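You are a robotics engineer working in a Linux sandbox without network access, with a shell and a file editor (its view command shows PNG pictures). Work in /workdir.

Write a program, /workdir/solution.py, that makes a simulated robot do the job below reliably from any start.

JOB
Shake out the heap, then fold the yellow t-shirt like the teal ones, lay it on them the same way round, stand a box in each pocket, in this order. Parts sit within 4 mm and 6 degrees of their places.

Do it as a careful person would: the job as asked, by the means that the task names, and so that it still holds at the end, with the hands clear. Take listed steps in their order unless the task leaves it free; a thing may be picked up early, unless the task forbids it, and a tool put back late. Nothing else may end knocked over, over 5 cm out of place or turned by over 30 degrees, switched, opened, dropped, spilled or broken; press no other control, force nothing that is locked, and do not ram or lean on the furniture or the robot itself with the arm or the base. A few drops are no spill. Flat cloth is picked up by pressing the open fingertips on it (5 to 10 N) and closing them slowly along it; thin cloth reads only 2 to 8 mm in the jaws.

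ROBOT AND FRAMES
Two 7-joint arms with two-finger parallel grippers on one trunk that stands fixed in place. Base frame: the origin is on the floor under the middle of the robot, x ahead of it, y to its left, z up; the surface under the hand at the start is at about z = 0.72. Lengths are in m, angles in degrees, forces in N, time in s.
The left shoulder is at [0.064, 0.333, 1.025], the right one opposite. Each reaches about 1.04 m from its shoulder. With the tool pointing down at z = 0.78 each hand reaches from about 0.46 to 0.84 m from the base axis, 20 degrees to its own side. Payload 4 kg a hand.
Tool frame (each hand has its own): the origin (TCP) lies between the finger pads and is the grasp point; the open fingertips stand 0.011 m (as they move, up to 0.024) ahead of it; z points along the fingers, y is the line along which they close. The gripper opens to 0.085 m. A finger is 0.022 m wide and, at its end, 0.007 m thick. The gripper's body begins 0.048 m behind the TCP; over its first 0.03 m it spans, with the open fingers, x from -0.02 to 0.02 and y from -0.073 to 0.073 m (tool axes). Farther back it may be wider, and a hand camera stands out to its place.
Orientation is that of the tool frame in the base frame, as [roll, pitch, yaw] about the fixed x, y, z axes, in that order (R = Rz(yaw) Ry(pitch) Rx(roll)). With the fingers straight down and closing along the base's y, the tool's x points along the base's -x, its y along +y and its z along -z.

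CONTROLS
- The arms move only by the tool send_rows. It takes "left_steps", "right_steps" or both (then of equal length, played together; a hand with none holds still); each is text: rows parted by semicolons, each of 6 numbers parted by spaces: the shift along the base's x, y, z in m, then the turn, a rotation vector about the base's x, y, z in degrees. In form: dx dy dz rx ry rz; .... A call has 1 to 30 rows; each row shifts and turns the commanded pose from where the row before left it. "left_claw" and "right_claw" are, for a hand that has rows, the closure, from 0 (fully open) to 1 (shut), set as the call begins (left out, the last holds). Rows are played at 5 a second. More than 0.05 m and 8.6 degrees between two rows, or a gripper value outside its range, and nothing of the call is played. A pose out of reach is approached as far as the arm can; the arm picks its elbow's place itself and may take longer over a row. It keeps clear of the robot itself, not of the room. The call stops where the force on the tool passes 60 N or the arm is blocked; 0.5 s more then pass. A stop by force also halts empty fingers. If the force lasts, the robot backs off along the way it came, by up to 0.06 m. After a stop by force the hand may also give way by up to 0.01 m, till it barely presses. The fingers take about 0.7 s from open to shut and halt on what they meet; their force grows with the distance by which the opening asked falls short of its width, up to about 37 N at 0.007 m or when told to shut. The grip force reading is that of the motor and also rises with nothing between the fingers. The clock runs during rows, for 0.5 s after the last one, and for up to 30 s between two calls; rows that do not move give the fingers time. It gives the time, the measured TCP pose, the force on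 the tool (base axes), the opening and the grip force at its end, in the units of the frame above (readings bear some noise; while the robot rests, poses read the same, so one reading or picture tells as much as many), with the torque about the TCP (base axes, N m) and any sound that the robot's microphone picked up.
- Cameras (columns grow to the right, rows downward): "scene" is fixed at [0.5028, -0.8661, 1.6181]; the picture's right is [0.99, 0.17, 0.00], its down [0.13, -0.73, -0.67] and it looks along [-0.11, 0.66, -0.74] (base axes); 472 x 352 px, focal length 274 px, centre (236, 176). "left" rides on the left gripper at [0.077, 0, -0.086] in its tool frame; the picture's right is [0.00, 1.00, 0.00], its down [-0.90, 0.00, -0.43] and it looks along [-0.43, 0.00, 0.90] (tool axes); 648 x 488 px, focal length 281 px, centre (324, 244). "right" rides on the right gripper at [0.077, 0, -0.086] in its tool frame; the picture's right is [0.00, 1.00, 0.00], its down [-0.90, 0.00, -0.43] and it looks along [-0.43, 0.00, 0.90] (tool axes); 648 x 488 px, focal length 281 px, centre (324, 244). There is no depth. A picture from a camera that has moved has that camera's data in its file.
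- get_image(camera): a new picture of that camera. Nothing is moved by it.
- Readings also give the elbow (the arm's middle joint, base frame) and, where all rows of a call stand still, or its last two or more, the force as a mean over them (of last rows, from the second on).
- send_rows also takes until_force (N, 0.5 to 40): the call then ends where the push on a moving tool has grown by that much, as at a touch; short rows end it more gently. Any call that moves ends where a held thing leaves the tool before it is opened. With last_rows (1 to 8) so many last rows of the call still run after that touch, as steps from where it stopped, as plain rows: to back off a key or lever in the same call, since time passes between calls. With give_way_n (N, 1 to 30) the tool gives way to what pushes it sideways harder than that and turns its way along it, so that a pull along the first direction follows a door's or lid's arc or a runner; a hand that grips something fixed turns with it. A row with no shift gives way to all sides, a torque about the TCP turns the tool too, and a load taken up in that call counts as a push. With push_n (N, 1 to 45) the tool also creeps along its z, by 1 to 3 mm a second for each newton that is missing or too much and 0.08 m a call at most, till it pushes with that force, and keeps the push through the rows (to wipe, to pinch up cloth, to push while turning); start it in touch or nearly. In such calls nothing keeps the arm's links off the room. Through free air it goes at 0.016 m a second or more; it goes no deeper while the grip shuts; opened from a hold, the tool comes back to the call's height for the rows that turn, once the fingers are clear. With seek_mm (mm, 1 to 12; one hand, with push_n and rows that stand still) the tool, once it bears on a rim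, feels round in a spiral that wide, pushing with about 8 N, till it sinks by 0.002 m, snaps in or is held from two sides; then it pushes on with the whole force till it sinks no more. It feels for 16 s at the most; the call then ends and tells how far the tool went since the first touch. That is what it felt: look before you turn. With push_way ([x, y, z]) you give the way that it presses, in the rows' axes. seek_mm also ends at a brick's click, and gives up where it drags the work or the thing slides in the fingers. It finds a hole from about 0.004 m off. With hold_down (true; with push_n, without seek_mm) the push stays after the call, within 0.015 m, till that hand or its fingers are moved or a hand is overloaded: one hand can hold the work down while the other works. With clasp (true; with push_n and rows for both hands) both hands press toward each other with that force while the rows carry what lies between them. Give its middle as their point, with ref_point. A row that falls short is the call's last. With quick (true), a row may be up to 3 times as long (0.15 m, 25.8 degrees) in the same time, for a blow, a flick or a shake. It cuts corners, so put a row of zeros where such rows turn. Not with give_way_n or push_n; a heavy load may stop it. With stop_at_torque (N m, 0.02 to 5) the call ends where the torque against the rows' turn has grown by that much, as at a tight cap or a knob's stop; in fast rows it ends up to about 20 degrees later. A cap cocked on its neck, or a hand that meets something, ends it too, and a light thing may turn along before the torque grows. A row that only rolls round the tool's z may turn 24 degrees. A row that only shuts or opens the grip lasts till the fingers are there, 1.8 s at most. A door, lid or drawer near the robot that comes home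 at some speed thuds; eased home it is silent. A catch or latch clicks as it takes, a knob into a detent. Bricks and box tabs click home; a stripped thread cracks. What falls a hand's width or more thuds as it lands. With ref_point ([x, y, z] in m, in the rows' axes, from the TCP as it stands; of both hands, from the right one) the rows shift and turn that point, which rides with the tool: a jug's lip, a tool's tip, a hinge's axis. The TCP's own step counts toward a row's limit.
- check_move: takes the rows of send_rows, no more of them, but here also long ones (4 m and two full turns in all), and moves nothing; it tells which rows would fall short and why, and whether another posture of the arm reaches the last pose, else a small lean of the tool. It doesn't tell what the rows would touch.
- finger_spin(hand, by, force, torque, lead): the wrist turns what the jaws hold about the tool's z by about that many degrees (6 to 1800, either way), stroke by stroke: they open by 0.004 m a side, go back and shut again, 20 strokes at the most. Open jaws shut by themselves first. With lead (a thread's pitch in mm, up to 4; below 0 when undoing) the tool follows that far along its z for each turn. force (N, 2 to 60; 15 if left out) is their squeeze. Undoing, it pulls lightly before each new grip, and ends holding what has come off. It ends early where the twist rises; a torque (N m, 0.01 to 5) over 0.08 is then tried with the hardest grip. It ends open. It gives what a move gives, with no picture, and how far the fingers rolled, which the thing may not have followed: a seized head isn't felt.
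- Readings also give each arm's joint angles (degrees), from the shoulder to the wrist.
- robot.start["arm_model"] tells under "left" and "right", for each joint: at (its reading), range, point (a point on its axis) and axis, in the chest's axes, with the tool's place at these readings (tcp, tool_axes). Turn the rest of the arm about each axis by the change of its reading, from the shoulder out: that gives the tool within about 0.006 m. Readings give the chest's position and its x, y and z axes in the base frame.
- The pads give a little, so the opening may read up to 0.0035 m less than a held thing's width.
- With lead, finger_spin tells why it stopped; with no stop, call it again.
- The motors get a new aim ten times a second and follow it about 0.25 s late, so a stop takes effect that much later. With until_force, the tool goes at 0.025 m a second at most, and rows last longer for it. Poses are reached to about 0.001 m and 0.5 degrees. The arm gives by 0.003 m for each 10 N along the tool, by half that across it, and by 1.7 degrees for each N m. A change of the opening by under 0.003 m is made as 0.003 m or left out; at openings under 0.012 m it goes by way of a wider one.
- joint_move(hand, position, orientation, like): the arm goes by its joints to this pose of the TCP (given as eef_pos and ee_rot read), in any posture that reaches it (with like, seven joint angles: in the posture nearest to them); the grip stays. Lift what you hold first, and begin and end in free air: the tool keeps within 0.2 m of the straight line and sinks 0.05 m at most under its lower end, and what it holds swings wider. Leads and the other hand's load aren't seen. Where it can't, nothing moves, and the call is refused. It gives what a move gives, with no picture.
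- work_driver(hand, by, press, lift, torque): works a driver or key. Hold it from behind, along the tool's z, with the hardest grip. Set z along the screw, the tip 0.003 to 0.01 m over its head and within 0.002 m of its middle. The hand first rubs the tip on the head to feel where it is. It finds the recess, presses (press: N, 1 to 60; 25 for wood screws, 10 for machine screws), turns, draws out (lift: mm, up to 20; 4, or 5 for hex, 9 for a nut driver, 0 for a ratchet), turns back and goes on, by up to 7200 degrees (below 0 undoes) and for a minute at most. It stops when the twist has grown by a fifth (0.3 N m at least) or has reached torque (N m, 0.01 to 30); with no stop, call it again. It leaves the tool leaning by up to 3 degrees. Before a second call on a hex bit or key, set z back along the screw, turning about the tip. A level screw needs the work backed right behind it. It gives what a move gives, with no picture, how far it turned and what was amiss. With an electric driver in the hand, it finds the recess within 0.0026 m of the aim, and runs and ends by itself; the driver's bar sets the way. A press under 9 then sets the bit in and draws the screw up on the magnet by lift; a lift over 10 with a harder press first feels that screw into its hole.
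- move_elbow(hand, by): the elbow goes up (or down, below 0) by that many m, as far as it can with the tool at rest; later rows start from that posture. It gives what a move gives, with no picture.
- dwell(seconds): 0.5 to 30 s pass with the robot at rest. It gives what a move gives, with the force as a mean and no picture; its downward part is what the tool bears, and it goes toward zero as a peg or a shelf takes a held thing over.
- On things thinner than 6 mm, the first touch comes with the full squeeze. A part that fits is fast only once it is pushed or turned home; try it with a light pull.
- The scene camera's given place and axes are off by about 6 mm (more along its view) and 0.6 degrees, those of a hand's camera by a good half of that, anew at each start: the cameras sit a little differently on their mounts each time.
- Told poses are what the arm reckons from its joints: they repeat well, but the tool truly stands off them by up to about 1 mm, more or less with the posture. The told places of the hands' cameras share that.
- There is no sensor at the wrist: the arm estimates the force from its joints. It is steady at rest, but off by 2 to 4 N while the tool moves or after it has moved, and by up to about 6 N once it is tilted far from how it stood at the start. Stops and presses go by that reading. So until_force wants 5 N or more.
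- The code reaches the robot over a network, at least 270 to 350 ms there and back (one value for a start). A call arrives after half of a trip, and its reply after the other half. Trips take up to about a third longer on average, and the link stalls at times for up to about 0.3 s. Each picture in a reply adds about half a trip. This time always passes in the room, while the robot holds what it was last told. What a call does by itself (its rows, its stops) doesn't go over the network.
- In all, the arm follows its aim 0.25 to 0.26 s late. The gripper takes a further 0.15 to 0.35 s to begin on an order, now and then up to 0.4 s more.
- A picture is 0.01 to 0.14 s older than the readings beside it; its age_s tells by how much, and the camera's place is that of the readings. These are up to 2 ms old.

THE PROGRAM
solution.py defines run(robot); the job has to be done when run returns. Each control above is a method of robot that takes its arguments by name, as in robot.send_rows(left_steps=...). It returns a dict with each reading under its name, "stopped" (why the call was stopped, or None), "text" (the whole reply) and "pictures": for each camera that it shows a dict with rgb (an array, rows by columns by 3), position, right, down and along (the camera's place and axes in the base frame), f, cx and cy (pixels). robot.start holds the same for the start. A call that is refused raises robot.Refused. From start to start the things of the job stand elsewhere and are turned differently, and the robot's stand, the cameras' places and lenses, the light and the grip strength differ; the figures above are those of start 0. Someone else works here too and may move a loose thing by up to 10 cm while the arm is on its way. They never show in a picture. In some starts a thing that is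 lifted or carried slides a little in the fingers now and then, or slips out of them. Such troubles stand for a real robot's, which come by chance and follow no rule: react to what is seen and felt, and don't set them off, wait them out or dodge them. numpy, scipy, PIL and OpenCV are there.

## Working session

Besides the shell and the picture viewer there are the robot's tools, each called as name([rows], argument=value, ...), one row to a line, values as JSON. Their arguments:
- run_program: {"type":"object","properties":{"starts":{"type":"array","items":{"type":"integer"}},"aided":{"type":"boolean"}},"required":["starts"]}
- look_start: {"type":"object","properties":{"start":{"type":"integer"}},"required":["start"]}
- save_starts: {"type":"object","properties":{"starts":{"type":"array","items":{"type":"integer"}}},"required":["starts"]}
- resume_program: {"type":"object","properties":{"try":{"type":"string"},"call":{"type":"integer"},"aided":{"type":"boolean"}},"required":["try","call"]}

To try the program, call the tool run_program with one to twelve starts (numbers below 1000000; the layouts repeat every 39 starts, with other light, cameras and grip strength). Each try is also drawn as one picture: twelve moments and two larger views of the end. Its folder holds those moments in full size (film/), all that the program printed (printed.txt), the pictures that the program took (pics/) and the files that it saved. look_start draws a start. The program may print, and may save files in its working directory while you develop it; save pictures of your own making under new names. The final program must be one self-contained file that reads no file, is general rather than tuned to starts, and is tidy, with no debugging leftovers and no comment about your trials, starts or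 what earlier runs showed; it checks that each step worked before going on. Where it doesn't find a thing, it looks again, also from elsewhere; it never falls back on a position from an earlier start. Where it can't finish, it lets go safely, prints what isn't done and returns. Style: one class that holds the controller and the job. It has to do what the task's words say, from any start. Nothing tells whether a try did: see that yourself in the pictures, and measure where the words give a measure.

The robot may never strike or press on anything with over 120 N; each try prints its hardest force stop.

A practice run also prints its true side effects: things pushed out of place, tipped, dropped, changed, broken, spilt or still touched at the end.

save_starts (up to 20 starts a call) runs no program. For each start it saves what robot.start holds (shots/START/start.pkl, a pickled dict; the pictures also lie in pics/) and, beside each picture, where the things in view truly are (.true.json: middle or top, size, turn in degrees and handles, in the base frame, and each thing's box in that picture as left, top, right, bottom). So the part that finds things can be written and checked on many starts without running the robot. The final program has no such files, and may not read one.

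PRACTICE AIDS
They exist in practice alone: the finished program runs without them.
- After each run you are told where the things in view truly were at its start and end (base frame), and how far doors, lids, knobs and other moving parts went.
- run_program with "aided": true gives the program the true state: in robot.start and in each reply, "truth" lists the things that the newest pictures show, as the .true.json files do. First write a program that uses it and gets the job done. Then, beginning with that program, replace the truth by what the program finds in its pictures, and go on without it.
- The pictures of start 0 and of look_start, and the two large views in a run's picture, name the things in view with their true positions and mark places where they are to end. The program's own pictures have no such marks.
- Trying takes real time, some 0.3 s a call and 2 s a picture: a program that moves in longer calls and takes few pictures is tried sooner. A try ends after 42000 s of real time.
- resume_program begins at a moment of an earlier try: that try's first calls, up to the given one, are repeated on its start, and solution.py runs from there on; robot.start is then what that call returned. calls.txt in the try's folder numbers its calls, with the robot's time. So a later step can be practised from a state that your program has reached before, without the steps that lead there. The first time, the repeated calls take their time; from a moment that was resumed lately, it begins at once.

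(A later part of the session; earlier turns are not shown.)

```bash
cd /workdir; ls runs | grep ^033; wc -l dev/src/*.py
```

```text
033_start11
033_start12
033_start13
033_start16
033_start2
033_start21
033_start26
033_start27
033_start31
033_start5
033_start7
033_start9
  514 dev/src/a_core.py
  474 dev/src/b_cloth.py
  163 dev/src/c_see.py
  367 dev/src/d_boxes.py
   12 dev/src/x1.py
    5 dev/src/x2.py
    5 dev/src/x3.py
    4 dev/src/x4.py
    7 dev/src/x5.py
   35 dev/src/x6.py
   10 dev/src/x7.py
   13 dev/src/x8.py
   38 dev/src/z_dev.py
 1647 total
```

```bash
cd /workdir; cat dev/src/a_core.py
```

```text
"""Shake out and fold the yellow t-shirt, lay it on the teal pile, stand a box in each pocket."""
from itertools import product
from types import SimpleNamespace

import cv2
import numpy as np
from scipy import ndimage
from scipy.optimize import least_squares
from scipy.spatial.distance import cdist
from scipy.spatial.transform import Rotation

HANDS = ("left", "right")
SIDE = {"left": 1, "right": -1}
OTHER = {"left": "right", "right": "left"}
X, Y, Z = np.eye(3)
TABLE = 0.72

# The robot
SHOULDER = {h: np.array([0.062, 0.332 * SIDE[h], 1.025]) for h in HANDS}
UPPER_ARM, FOREARM, WRIST = 0.4208, 0.3143, 0.3095
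ARM_ROOM = 0.145            # between the middle lines of the two arms
CAMERA = np.array([0.077, 0.0, -0.086])
MAX_OPENING = 0.085
TIP = 0.022                 # from the TCP to the ends of nearly shut fingers
FLICK = np.array([-0.04, 0, 0.08, 0, 0, 0])
MOUNT_SPREAD = np.array([0.004] * 3 + [0.005] * 3 + [0.015])
RIGHT_VIEWS = ((0.02, 0, 0.36, 180), (0.02, 0.12, 0.21, 255), (0.08, 0, 0.21, 180), (0.02, -0.1, 0.21, 105))
LEFT_VIEWS = ((0.1, 0.17, 0.46, 150), (0.1, 0.13, 0.23, 180), (0.02, 0.17, 0.22, 100))    # camera offsets and yaws
CLEAR_ROWS = 285            # below this row a hand camera sees its own fingers

# The shirt
BODY_LENGTH = 0.426
NECK_LINE = np.array([(0, -0.011), (0.025, -0.009), (0.051, 0), (0.094, -0.024), (0.131, -0.04)])
FOLD_LINE = 0.093           # from the shirt's middle to where its sides are turned over
FOLDED = np.array([0.222, 0.184])    # length and width of a folded shirt
BADGE_TO_SHOULDER = 0.165   # from the diamond on the chest up to the shoulders beside the collar
BADGE_TO_HEM = 0.243        # and down to the hem
PILE_TOP = TABLE + 0.046

# The boxes (width, depth, height) and the block of pockets (across it, toward the pile)
BOX, BOX_ROUNDING = np.array([0.048, 0.034, 0.062]), 0.001
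POCKET, BLOCK = np.array([0.0506, 0.0365, 0]), np.array([0.25, 0.12, 0])
POCKETS = np.array([(-0.08, 0, 0), (-0.04, 0.057, 0), (0, 0, 0), (0.04, 0.057, 0), (0.08, 0, 0)])
BLOCK_MIDDLE = np.array([0, 0.028, 0])
POCKET_DEPTH, POCKET_RIM = 0.022, TABLE + 0.026
SEATED_TOP = POCKET_RIM - POCKET_DEPTH + BOX[2]
HOVER = POCKET_DEPTH + 0.014        # how far over its place a box is lined up with it
CLEAR_HEIGHT = TABLE + 0.16         # of the TCP, over all that stands on the tray
SQUEEZE = 0.0045            # by this much the jaws are asked to close on a box, which is easily crushed


class Job:
    """The controller of both arms, the seeing, and the steps of the job."""

    class Failed(Exception):
        """A step did not do what it should."""

    def __init__(self, robot):
        self.robot = robot
        self.now = dict(robot.start)
        self.pile = self.collar = self.block = self.first_block = None
        self.gripping = self.shaken = False
        self.chance = np.random.default_rng(0)
        self.mount = {h: np.zeros(7) for h in HANDS}

    # ------------------------------------------------------------------ geometry

    @staticmethod
    def way(azimuth):
        return np.array([np.cos(np.radians(azimuth)), np.sin(np.radians(azimuth)), 0.0])

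    @staticmethod
    def azimuth(v):
        return np.degrees(np.arctan2(v[1], v[0]))

    @staticmethod
    def unit(v):
        return v / np.linalg.norm(v)

    @staticmethod
    def wrap(angle, period=360):
        return (angle + period / 2) % period - period / 2

    @staticmethod
    def at(point, z):
        return np.array([point[0], point[1], z])

    @staticmethod
    def raised(pose, height):
        return pose + np.r_[height * Z, 0, 0, 0]

    @staticmethod
    def slant(toward, angle):
        """The direction that leans from straight down toward a level direction."""
        return np.sin(np.radians(angle)) * toward - np.cos(np.radians(angle)) * Z

    @staticmethod
    def frame(angles):
        """Tool axes for (yaw, tilt, lean). The jaws close along yaw + 90 degrees; tilt lifts
        that line out of the level, and lean swings the fingertips about it, toward yaw."""
        return Rotation.from_euler("ZXY", np.asarray(angles) * [1, 1, -1], degrees=True).as_matrix() * [-1, 1, -1]

    @staticmethod
    def as_pose(tcp, axes):
        """The TCP and the tool's axes as x, y, z, yaw, tilt, lean."""
        angles = np.arctan2([-axes[0, 1], axes[2, 1], -axes[2, 0]], [axes[1, 1], np.hypot(*axes[:2, 1]), -axes[2, 2]])
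        return np.r_[tcp, np.degrees(angles)]

    @staticmethod
    def finger_drop(axes, opening):
        """How far the lowest corner of the fingertips lies under the TCP."""
        ahead = 0.0235 - 0.0125 * (opening / MAX_OPENING) ** 2.6
        return -axes[..., 2, 2] * ahead + abs(axes[..., 2, 0]) * 0.011 + abs(axes[..., 2, 1]) * (opening / 2 + 0.004)

    @staticmethod
    def limbs(hand, tcp, axes):
        """The elbow and the wrist as seen from the shoulder, with the elbow up."""
        wrist = tcp - WRIST * axes[..., 2] - SHOULDER[hand]
        distance = np.linalg.norm(wrist, axis=-1, keepdims=True)
        out = wrist / distance
        up = Z - out * out[..., 2:]
        up /= np.linalg.norm(up, axis=-1, keepdims=True) + 1e-9
        span = np.clip(distance, 0.15, UPPER_ARM + FOREARM - 1e-4)
        foot = (UPPER_ARM ** 2 - FOREARM ** 2 + span ** 2) / (2 * span)
        return out * foot + up * np.sqrt(UPPER_ARM ** 2 - foot ** 2), wrist

    def posture(self, hand, tcp, axes):
        """Shoulder-to-wrist distance, wrist bend and wrist roll."""
        def in_tool(v):
            return np.moveaxis((v[..., None, :] @ axes)[..., 0, :], -1, 0)

        elbow, wrist = self.limbs(hand, tcp, axes)
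        x, y, z = in_tool(wrist - elbow)
        bend = np.degrees(np.arctan2(np.hypot(x, y), z))
        roll = np.arctan2(-y, x) * (bend > 32)
        twist = np.arctan2(-in_tool(wrist * [1, 1, 0])[1], in_tool(np.cross(wrist, Z))[1])
        return np.linalg.norm(wrist, axis=-1), bend, np.degrees(np.where(abs(roll) > abs(twist), roll, twist))

    def rearing(self, hand, tcp, axes):
        """Zero unless the upper arm stands nearly upright, where the shoulder is apt to turn over."""
        elbow, wrist = self.limbs(hand, tcp, axes)
        ahead = (elbow * wrist)[..., :2].sum(-1) / np.linalg.norm(wrist[..., :2], axis=-1)
        return 1000 * np.maximum(0.1 - ahead, 0)

    def crowding(self, hand, tcp, axes, rival):
        """Zero where the arm keeps clear of the other one, whose hand has the pose `rival`."""
        def arm(h, tcp, axes):
            elbow, wrist = self.limbs(h, tcp, axes)
            joints = [0.4 * elbow, elbow, wrist, wrist + 0.25 * axes[..., 2]]
            return SHOULDER[h] + np.concatenate([np.linspace(a, b, 5, False) for a, b in zip(joints, joints[1:])])

        own, other = arm(hand, tcp, axes), arm(OTHER[hand], rival[:3], self.frame(rival[3:]))
        apart = cdist(own.reshape(-1, 3), other).min(1).reshape(own.shape[:-1]).min(0)
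        return 1000 * np.maximum(ARM_ROOM - apart, 0)

    def strain(self, hand, tcp, axes):
        """Zero where the arm reaches the pose with room to spare, clear of the table, of the
        robot's trunk and of the tall things that stand behind the tray and to its right."""
        distance, bend, roll = self.posture(hand, tcp, axes)
        camera, wrist = tcp + axes @ CAMERA, tcp - WRIST * axes[..., 2]
        excess = [1000 * (distance - 0.708), 1000 * (0.262 - distance), 3 * (bend - 108), abs(roll) - 160,
                  1000 * (TABLE + 0.052 - camera[..., 2]), 1000 * np.minimum(0.24 - wrist[..., 0], 1.2 - wrist[..., 2])]
        if self.pile is not None:
            for point in (camera, wrist):
                excess.append(1000 * ((point - self.pile - [0.165, 0.3, 0.06]) * [1, -1, 1]).min(-1))
                excess.append(1000 * (self.pile[1] - 0.44 - point[..., 1]))
        return sum(np.maximum(e, 0) for e in excess)

    def fit(self, hand, place, wish, yaw, level=False, rival=None):
        """The pose with the fingertips at place that leans from the wished finger direction no more than
        the arm's reach demands, and its cost. With level, the jaws keep the wish's own tilt if they can."""
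        tilt, lean = (g.ravel() for g in np.meshgrid(np.arange(-60, 61, 3.0), np.arange(-66, 67, 3.0)))
        angles = np.c_[np.full_like(tilt, yaw), tilt, lean]
        axes = self.frame(angles)
        tcp = place - TIP * axes[..., 2]
        tcp[:, 2] = place[2] + self.finger_drop(axes, 0)
        cost = np.degrees(np.arccos(np.clip(axes[..., 2] @ self.unit(wish), -1, 1))) + 100 * self.strain(hand, tcp, axes)
        if level:
            cost += 30 * abs(tilt - 3 * round(np.degrees(np.arcsin(self.unit(wish) @ self.way(yaw + 90))) / 3))
        if rival is not None:
            cost += 6 * self.crowding(hand, tcp, axes, rival)
        k = np.argmin(cost)
        return np.r_[tcp[k], angles[k]], cost[k] + 0.05 * abs(self.posture(hand, tcp[k], axes[k])[2])

    def plan(self, hand, points, closing, slack=0, camera=None, flip=False, rivals=None):
        """Poses that take the fingertips through points of (place, wished finger direction[, turn]).
        The jaws close along the azimuth `closing`, give or take `slack`; `camera` is its better side.
        Where the cloth is flipped, jaws that begin askew end askew the other way.
        Rivals are the other hand's poses at the same moments."""
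        options = []
        for offset in np.arange(-slack, slack + 1, 15.0):
            for yaw in (closing + offset - 90, closing + offset + 90):
                yaws = np.linspace(yaw, yaw - 2 * offset * flip, len(points))
                poses, costs = zip(*(self.fit(hand, place, wish, yaws[i] + sum(turn), i == 0, rivals and rivals[i])
                                     for i, (place, wish, *turn) in enumerate(points)))
                wrong_side = camera is not None and self.way(yaw) @ camera > 0
                between = np.linspace(poses[:-1] or poses, poses[1:] or poses, 6)
                strain = self.strain(hand, between[..., :3], self.frame(between[..., 3:].reshape(-1, 3)).reshape(6, -1, 3, 3))
                options.append((np.mean(costs) + 2 * strain.max() + 0.5 * abs(offset) + 300 * wrong_side, list(poses)))
        return min(options, key=lambda option: option[0])[1]

    def view_pose(self, hand, target, distance, slope=12):
        """The pose from which the hand's camera sees the target in the clear part of its picture."""
        options = []
        for more in range(-24, 40, 3):
            heading = self.azimuth(target - SHOULDER[hand]) * np.clip(more / 9, 0, 1)
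            angles = np.array([heading + 180, 0, -(slope + more + 10)])
            axes = self.frame(angles)
            tcp = target - distance * self.slant(self.way(heading), slope + more) - axes @ CAMERA
            cost = 100 * self.strain(hand, tcp, axes) + self.rearing(hand, tcp, axes) + abs(more)
            options.append((cost, np.r_[tcp, angles]))
        return min(options, key=lambda option: option[0])[1]

    # ------------------------------------------------------------------ moving

    def pose(self, hand):
        """The hand's pose as x, y, z, yaw, tilt, lean."""
        axes = Rotation.from_euler("xyz", self.now[hand + "_ee_rot"], degrees=True).as_matrix()
        return self.as_pose(self.now[hand + "_eef_pos"], axes)

    def shifted(self, hand, shift):
        return self.pose(hand) + np.r_[shift, 0, 0, 0]

    def eased(self, hand, shift, pose=None):
        """A pose, or the hand's own, shifted and leaning a little where the arm would otherwise run out of reach."""
        pose = (self.pose(hand) if pose is None else pose) + np.r_[shift, 0, 0, 0]
        axes = self.frame(pose[3:])
        if self.strain(hand, pose[:3], axes) < 8:
            return pose
        place = self.at(pose[:3] + TIP * axes[:, 2], pose[2] - self.finger_drop(axes, 0))
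        return self.fit(hand, place, axes[:, 2], pose[3], rival=self.pose(OTHER[hand]))[0]

    def fingertips(self, hand):
        pose = self.pose(hand)
        return pose[:3] + TIP * self.frame(pose[3:])[:, 2]

    def gap(self, hand):
        return self.now[hand + "_finger_gap"]

    def unwound(self, hand, pose):
        """The same pose with its yaw within the wrist's one turn."""
        pose = np.array(pose, float)
        wrist = pose[:3] - WRIST * self.frame(pose[3:])[:, 2]
        neutral = 180 + np.clip(self.azimuth(wrist - SHOULDER[hand]), -100, 100)
        pose[3] = neutral + self.wrap(pose[3] - neutral)
        return pose

    def send(self, rows, openings=None, **options):
        """Plays rows of any number. Returns why they were stopped, or None."""
        claws = {h + "_claw": float(np.clip(1 - w / MAX_OPENING, 0, 1)) for h, w in (openings or {}).items()}
        for first in range(0, len(next(iter(rows.values()))), 30):
            steps = {h + "_steps": ";".join(" ".join(f"{v:.5f}" for v in row) for row in r[first:first + 30])
                     for h, r in rows.items()}
            self.now.update(self.robot.send_rows(**steps, **claws, **options))
            if self.now["stopped"]:
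                break
        return self.now["stopped"]

    def move(self, ways, openings=None, step=0.045, rest=0, **options):
        """Takes the hands through their lists of poses together, in straight lines."""
        tracks = {h: [self.unwound(h, self.pose(h))] for h in ways}
        for goals in zip(*ways.values()):
            count, excess = 0, 1
            while excess >= 1:
                count = int(max(count, 1) * excess) + (count > 0)
                legs = {h: self.line(h, tracks[h][-1], self.unwound(h, goal), count) for h, goal in zip(ways, goals)}
                excess = max(self.row_size(change, step) for leg in legs.values() for change in np.diff(leg, axis=0))
            for h, leg in legs.items():
                tracks[h] += list(leg[1:])
        rows = {}
        for h, track in tracks.items():
            track = np.array(track + track[-1:] * rest)
            turned = Rotation.from_matrix(self.frame(track[:, 3:]))
            rows[h] = np.c_[np.diff(track[:, :3], axis=0), (turned[1:] * turned[:-1].inv()).as_rotvec(degrees=True)]
        return self.send(rows, openings, **options)

    def line(self, hand, start, end, count):
        """Poses in even steps from start to end, drawn in where the arm would be stretched straight."""
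        poses = np.linspace(start, end, count + 1)
        wrist = poses[:, :3] - WRIST * self.frame(poses[:, 3:])[..., 2] - SHOULDER[hand]
        reach = max(UPPER_ARM + FOREARM - 0.012, np.linalg.norm(wrist[0]))
        allowed = np.sqrt(np.maximum(reach ** 2 - wrist[:, 2:] ** 2, 0.01))
        poses[:, :2] -= wrist[:, :2] * np.maximum(1 - allowed / np.linalg.norm(wrist[:, :2], axis=1, keepdims=True), 0)
        return poses

    @staticmethod
    def row_size(change, step):
        """Below one where a change of pose is small enough for one row."""
        yaw, tilt, lean = abs(change[3:])
        return max(np.linalg.norm(change[:3]) / step, np.hypot(tilt, yaw + lean) / 8.2)

    def go(self, ways, openings=None, **options):
        """A move that has to get through. Cloth that comes away from open fingers does not end it."""
        stopped = self.move(ways, openings, **options)
        if stopped and "left the tool" in stopped and not (self.gripping or any(self.holds(h) for h in ways)):
            stopped = self.move({h: way[-1:] for h, way in ways.items()}, openings, **options)
        if stopped:
            raise self.Failed(f"a move was stopped: {stopped}")

    def jaws(self, openings, rows=1):
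        self.send({h: np.zeros((rows, 6)) for h in openings}, openings)

    def swing_to(self, hand, pose):
        """Goes to a pose by the joints, ending with the elbow up and the wrist unwound."""
        axes = self.frame(pose[3:])
        _, bend, roll = self.posture(hand, pose[:3], axes)
        heading = self.azimuth(pose[:3] - WRIST * axes[:, 2] - SHOULDER[hand])
        like = [-SIDE[hand] * heading, 35, 0, 80, 0, bend, SIDE[hand] * roll]
        try:
            self.now.update(self.robot.joint_move(
                hand=hand, position=pose[:3].tolist(), like=[float(v) for v in like],
                orientation=Rotation.from_matrix(axes).as_euler("xyz", degrees=True).tolist()))
        except self.robot.Refused:
            self.go({hand: [pose]})

    def stand(self, poses):
        """Takes empty hands to poses in free air, and puts right a wrist or an elbow that has turned over."""
        self.move({h: [pose] for h, pose in poses.items()}, dict.fromkeys(poses, MAX_OPENING))
        for h, pose in poses.items():
            joints = self.wrap(np.array(self.now[h + "_joint angles"]))
            if max(abs(joints[[2, 4]])) > 60 or joints[5] < 0 or np.linalg.norm((self.pose(h) - pose)[:3]) > 0.02:
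                print("reset", h, joints.round())
                self.swing_to(h, pose)

    # ------------------------------------------------------------------ seeing

    def picture(self, camera):
        """A new picture, with its colours measured against the pale table."""
        picture = SimpleNamespace(**self.robot.get_image(camera=camera)["pictures"][camera])
        return self.remounted(self.balanced(picture), self.mount[camera])

    @staticmethod
    def balanced(picture):
        for name in ("position", "right", "down", "along"):
            setattr(picture, name, np.array(getattr(picture, name), float))
        colour = cv2.GaussianBlur(np.asarray(picture.rgb, np.float32), (0, 0), 0.7) + 4
        sample = colour[:CLEAR_ROWS:4, ::4].reshape(-1, 3)
        pale = (sample.max(1) < 1.35 * sample.min(1)) & (sample.mean(1) >= np.percentile(sample.mean(1), 60))
        picture.colour = colour / np.median(sample[pale] if pale.any() else sample, axis=0)
        red, green, blue = cv2.split(picture.colour)
        redness = np.maximum(red - green - 0.5 * abs(green - blue), 0)
        orange = ndimage.binary_fill_holes(redness > 0.1)
        inner = ndimage.binary_erosion(orange, iterations=2)
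        border = ndimage.distance_transform_edt(inner, return_distances=False, return_indices=True)
        picture.unprinted = np.where(inner, ndimage.maximum_filter(redness, 3)[tuple(border)], redness)
        picture.brightness, picture.redness, picture.orange = green, redness, np.float32(orange)
        picture.glare = np.float32((green > 1.12) | (colour[..., 0] > 252) | (green > 0.85) & (redness > 0.02))
        return picture

    @staticmethod
    def remounted(picture, change):
        """The picture with its camera shifted (m) and turned (rad) in its own axes, and its lens rescaled."""
        axes = np.c_[picture.right, picture.down, picture.along]
        moved = SimpleNamespace(**vars(picture))
        moved.position = picture.position + axes @ change[:3]
        moved.right, moved.down, moved.along = (axes @ Rotation.from_rotvec(change[3:6]).as_matrix()).T
        moved.f = picture.f * (1 + change[6])
        return moved

    @staticmethod
    def project(picture, points):
        """Columns and rows at which points appear."""
        ray = points - picture.position
        depth = np.maximum(ray @ picture.along, 1e-3)
        return np.stack([ray @ picture.right / depth * picture.f + picture.cx - 0.5,
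                         ray @ picture.down / depth * picture.f + picture.cy - 0.5], -1)

    def sample(self, picture, points):
        """The colours at a grid of points; black outside the picture."""
        pixels = self.project(picture, points).astype(np.float32)
        return cv2.remap(picture.colour, pixels[..., 0], pixels[..., 1], cv2.INTER_LINEAR)

    def top_view(self, picture, centre, half, cell=0.002):
        """The picture as seen from straight above, on the level of centre: (points, colours)."""
        ticks = np.arange(-half, half, cell)
        points = centre + ticks[:, None, None] * X + ticks[None, :, None] * Y
        return points, self.sample(picture, points)

    @staticmethod
    def is_yellow(c):
        return (c[..., 2] < 0.62 * c[..., 1]) & (c[..., 0] > 1.03 * c[..., 1]) & (c[..., 0] < 1.45 * c[..., 1])

    @staticmethod
    def is_teal(c):
        return (c[..., 0] < 0.62 * c[..., 1]) & (abs(c[..., 2] - 1.05 * c[..., 1]) < 0.13 * c[..., 1])

    def patch(self, picture, test, centre, half=0.5, least=0.008):
        """The largest patch of a colour on the level of centre, or None."""
        cell = 0.002
        points, colour = self.top_view(picture, centre, half, cell)
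        mask = ndimage.binary_opening(ndimage.binary_closing(test(colour), iterations=2), iterations=1)
        labels, count = ndimage.label(ndimage.binary_fill_holes(mask))
        if count == 0:
            return None
        mask = labels == 1 + np.argmax(np.bincount(labels.ravel())[1:])
        if mask.sum() * cell ** 2 < least:
            return None
        rim = cv2.findContours(mask.astype(np.uint8), cv2.RETR_EXTERNAL, cv2.CHAIN_APPROX_NONE)[0][0][:, 0]
        outline = self.resampled(points[rim[:, 1], rim[:, 0]], cell)
        pixels = self.project(picture, outline)
        whole = pixels.min() > 5 and pixels[:, 0].max() < 2 * picture.cx - 5 and pixels[:, 1].max() < CLEAR_ROWS + 5
        return SimpleNamespace(picture=picture, points=points[mask], colour=colour[mask], outline=outline, whole=whole,
                               centre=points[mask].mean(0), area=mask.sum() * cell ** 2)

    @staticmethod
    def resampled(outline, spacing):
        """A closed outline, smoothed, anticlockwise, with evenly spaced points."""
        outline = ndimage.gaussian_filter1d(outline, 1.0, axis=0, mode="wrap")
        if np.cross(outline, np.roll(outline, -1, axis=0))[:, 2].sum() < 0:
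            outline = outline[::-1]
        closed = np.vstack([outline, outline[:1]])
        run = np.r_[0, np.cumsum(np.linalg.norm(np.diff(closed, axis=0), axis=1))]
        ticks = np.arange(0, run[-1], spacing)
        return np.stack([np.interp(ticks, run, closed[:, k]) for k in range(3)], -1)

    @staticmethod
    def corners(patch, arm=0.024, bluntest=140):
        """The outline's outward corners: where, how sharp, and which way is inward."""
        outline, k = patch.outline, int(arm / 0.002)
        back, ahead = np.roll(outline, k, axis=0) - outline, np.roll(outline, -k, axis=0) - outline
        angle = np.degrees(np.arctan2(np.cross(ahead, back)[:, 2], (ahead * back).sum(1))) % 360
        peaks = (angle <= ndimage.minimum_filter1d(angle, 2 * k + 1, mode="wrap")) & (angle < bluntest)
        inward = (back + ahead) / (np.linalg.norm(back + ahead, axis=1, keepdims=True) + 1e-9)
        return [SimpleNamespace(index=i, place=outline[i], angle=angle[i], inward=inward[i])
                for i in np.flatnonzero(peaks)]

    def find_hem(self, shirt):
        """The shirt's frame from its hem, a straight edge between two straight sides, or None."""
        outline, hems = np.vstack([shirt.outline] * 3), []
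        for a, b, side in product(*[self.corners(shirt, arm=0.04, bluntest=135)] * 2, (90, 45)):
            i = a.index + len(shirt.outline)
            j = i + (b.index - a.index) % len(shirt.outline)
            if not 0.22 < np.linalg.norm(b.place - a.place) < 0.345 or j - i > 190:
                continue
            edges = [self.fit_line(e) for e in (outline[i - side:i - 15], outline[i + 20:j - 20], outline[j + 15:j + side])]
            first, hem, second = edges
            if max(abs(first.way @ hem.way), abs(second.way @ hem.way)) > 0.45 or first.way @ second.way > -0.88:
                continue
            ends = [self.crossing(first, hem), self.crossing(second, hem)]
            rough = max(e.rough for e in edges)
            if rough < 0.008 and 0.265 < np.linalg.norm(ends[1] - ends[0]) < 0.35:
                up = self.unit(second.way - first.way)
                hems.append(SimpleNamespace(
                    ends=ends, origin=np.mean(ends, axis=0), up=up, across=np.cross(Z, up), skew=abs(up @ hem.way),
                    missing=max(np.linalg.norm(outline - end, axis=1).min() for end in ends), doubt=rough - 0.0002 * side))
        return min(hems, key=lambda hem: hem.doubt, default=None)

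    def find_neck(self, shirt):
        """The shirt's frame from its neckline, a hollow between two sloping shoulders, or None."""
        tips, count = self.corners(shirt, arm=0.016, bluntest=155), len(shirt.outline)
        necks = []
        for a, b in zip(tips, tips[1:] + tips[:1]):
            run = (b.index - a.index) % count
            if not 0.082 < np.linalg.norm(b.place - a.place) < 0.118 or run > 64:
                continue
            across = self.unit(b.place - a.place)
            neck = SimpleNamespace(origin=(a.place + b.place) / 2, across=across, up=np.cross(across, Z),
                                   line=shirt.outline[(a.index + np.arange(-70, run + 71)) % count])
            u, v = self.local(neck.line[50:-50], neck)
            misfit = v - np.interp(abs(u), *NECK_LINE.T)
            neck.rough = np.std(misfit - np.polyfit(u, misfit, 1)[0] * u)
            if neck.rough < 0.006 and v[len(v) // 2] < -0.004 and abs(self.local(shirt.centre, neck)[0]) < 0.05:
                necks.append(neck)
        return min(necks, key=lambda n: n.rough, default=None)

    @staticmethod
    def fit_line(points):
        middle = points.mean(0)
        way = np.linalg.svd(points - middle, full_matrices=False)[2][0]
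        way = way * np.sign(way @ (points[-1] - points[0]))
        return SimpleNamespace(middle=middle, way=way, rough=abs((points - middle) @ np.cross(Z, way)).max())

    @staticmethod
    def crossing(a, b):
        normal = np.cross(Z, b.way)
        return a.middle + a.way * ((b.middle - a.middle) @ normal) / (a.way @ normal)

    @staticmethod
    def local(points, frame):
        """Points as (across, up) in the shirt's frame."""
        return (points - frame.origin) @ frame.across, (points - frame.origin) @ frame.up

    def body_cover(self, shirt, hem):
        """The share of a flat shirt's body that the patch covers, on its poorer side."""
        u, v = self.local(shirt.points, hem)
        inside = (abs(u) < 0.15) & (v > 0.01) & (v < np.minimum(0.41, 0.44 - 0.4 * abs(u)))
        whole = 0.075 * 0.40 + 0.075 * 0.385
        return min((inside & (u * side > 0)).sum() for side in (1, -1)) * 0.002 ** 2 / whole

    def print_share(self, shirt, frame, low, high):
        """The share of a band down the shirt's middle that is printed rather than plain."""
        u, v = self.local(shirt.points, frame)
        band = shirt.colour[(abs(u) < 0.06) & (v > low) & (v < high)]
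        if len(band) == 0:
            return 0.0
        blueness = band[:, 2] / band[:, 1]
        return float(np.mean(blueness > np.median(blueness) + 0.1))

    def find_badge(self, shirt, frame):
        """Where the diamond lies on a folded shirt, as (across, up), or None unless it and the lettering show."""
        def marks(image):
            return np.float32(ndimage.gaussian_filter(image, 1.5) - ndimage.gaussian_filter(image, 7))

        ticks = np.arange(-120, 121) / 1000
        green = self.sample(shirt.picture, frame.origin + ticks[:, None, None] * frame.up + ticks[:, None] * frame.across)[..., 1]
        darkness, matches = marks(-np.log(green + 0.05)), []
        for turn in range(-10, 11, 5):
            v, u = np.tensordot(self.upright(turn)[:2, :2], np.mgrid[-15:66, -60:61], 1)
            pattern = (abs(abs(u) + abs(v) - 28) < 2.5) + 0.35 * ((abs(u) < 52) & (abs(v - 50) < 8))
            _, score, _, (column, row) = cv2.minMaxLoc(cv2.matchTemplate(darkness, marks(pattern), cv2.TM_CCOEFF_NORMED))
            matches.append((score, ticks[column + 60], ticks[row + 15]))
        score, *place = max(matches)
        self.note(f"badge {score:.2f}")
        return place if score > 0.45 else None
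```

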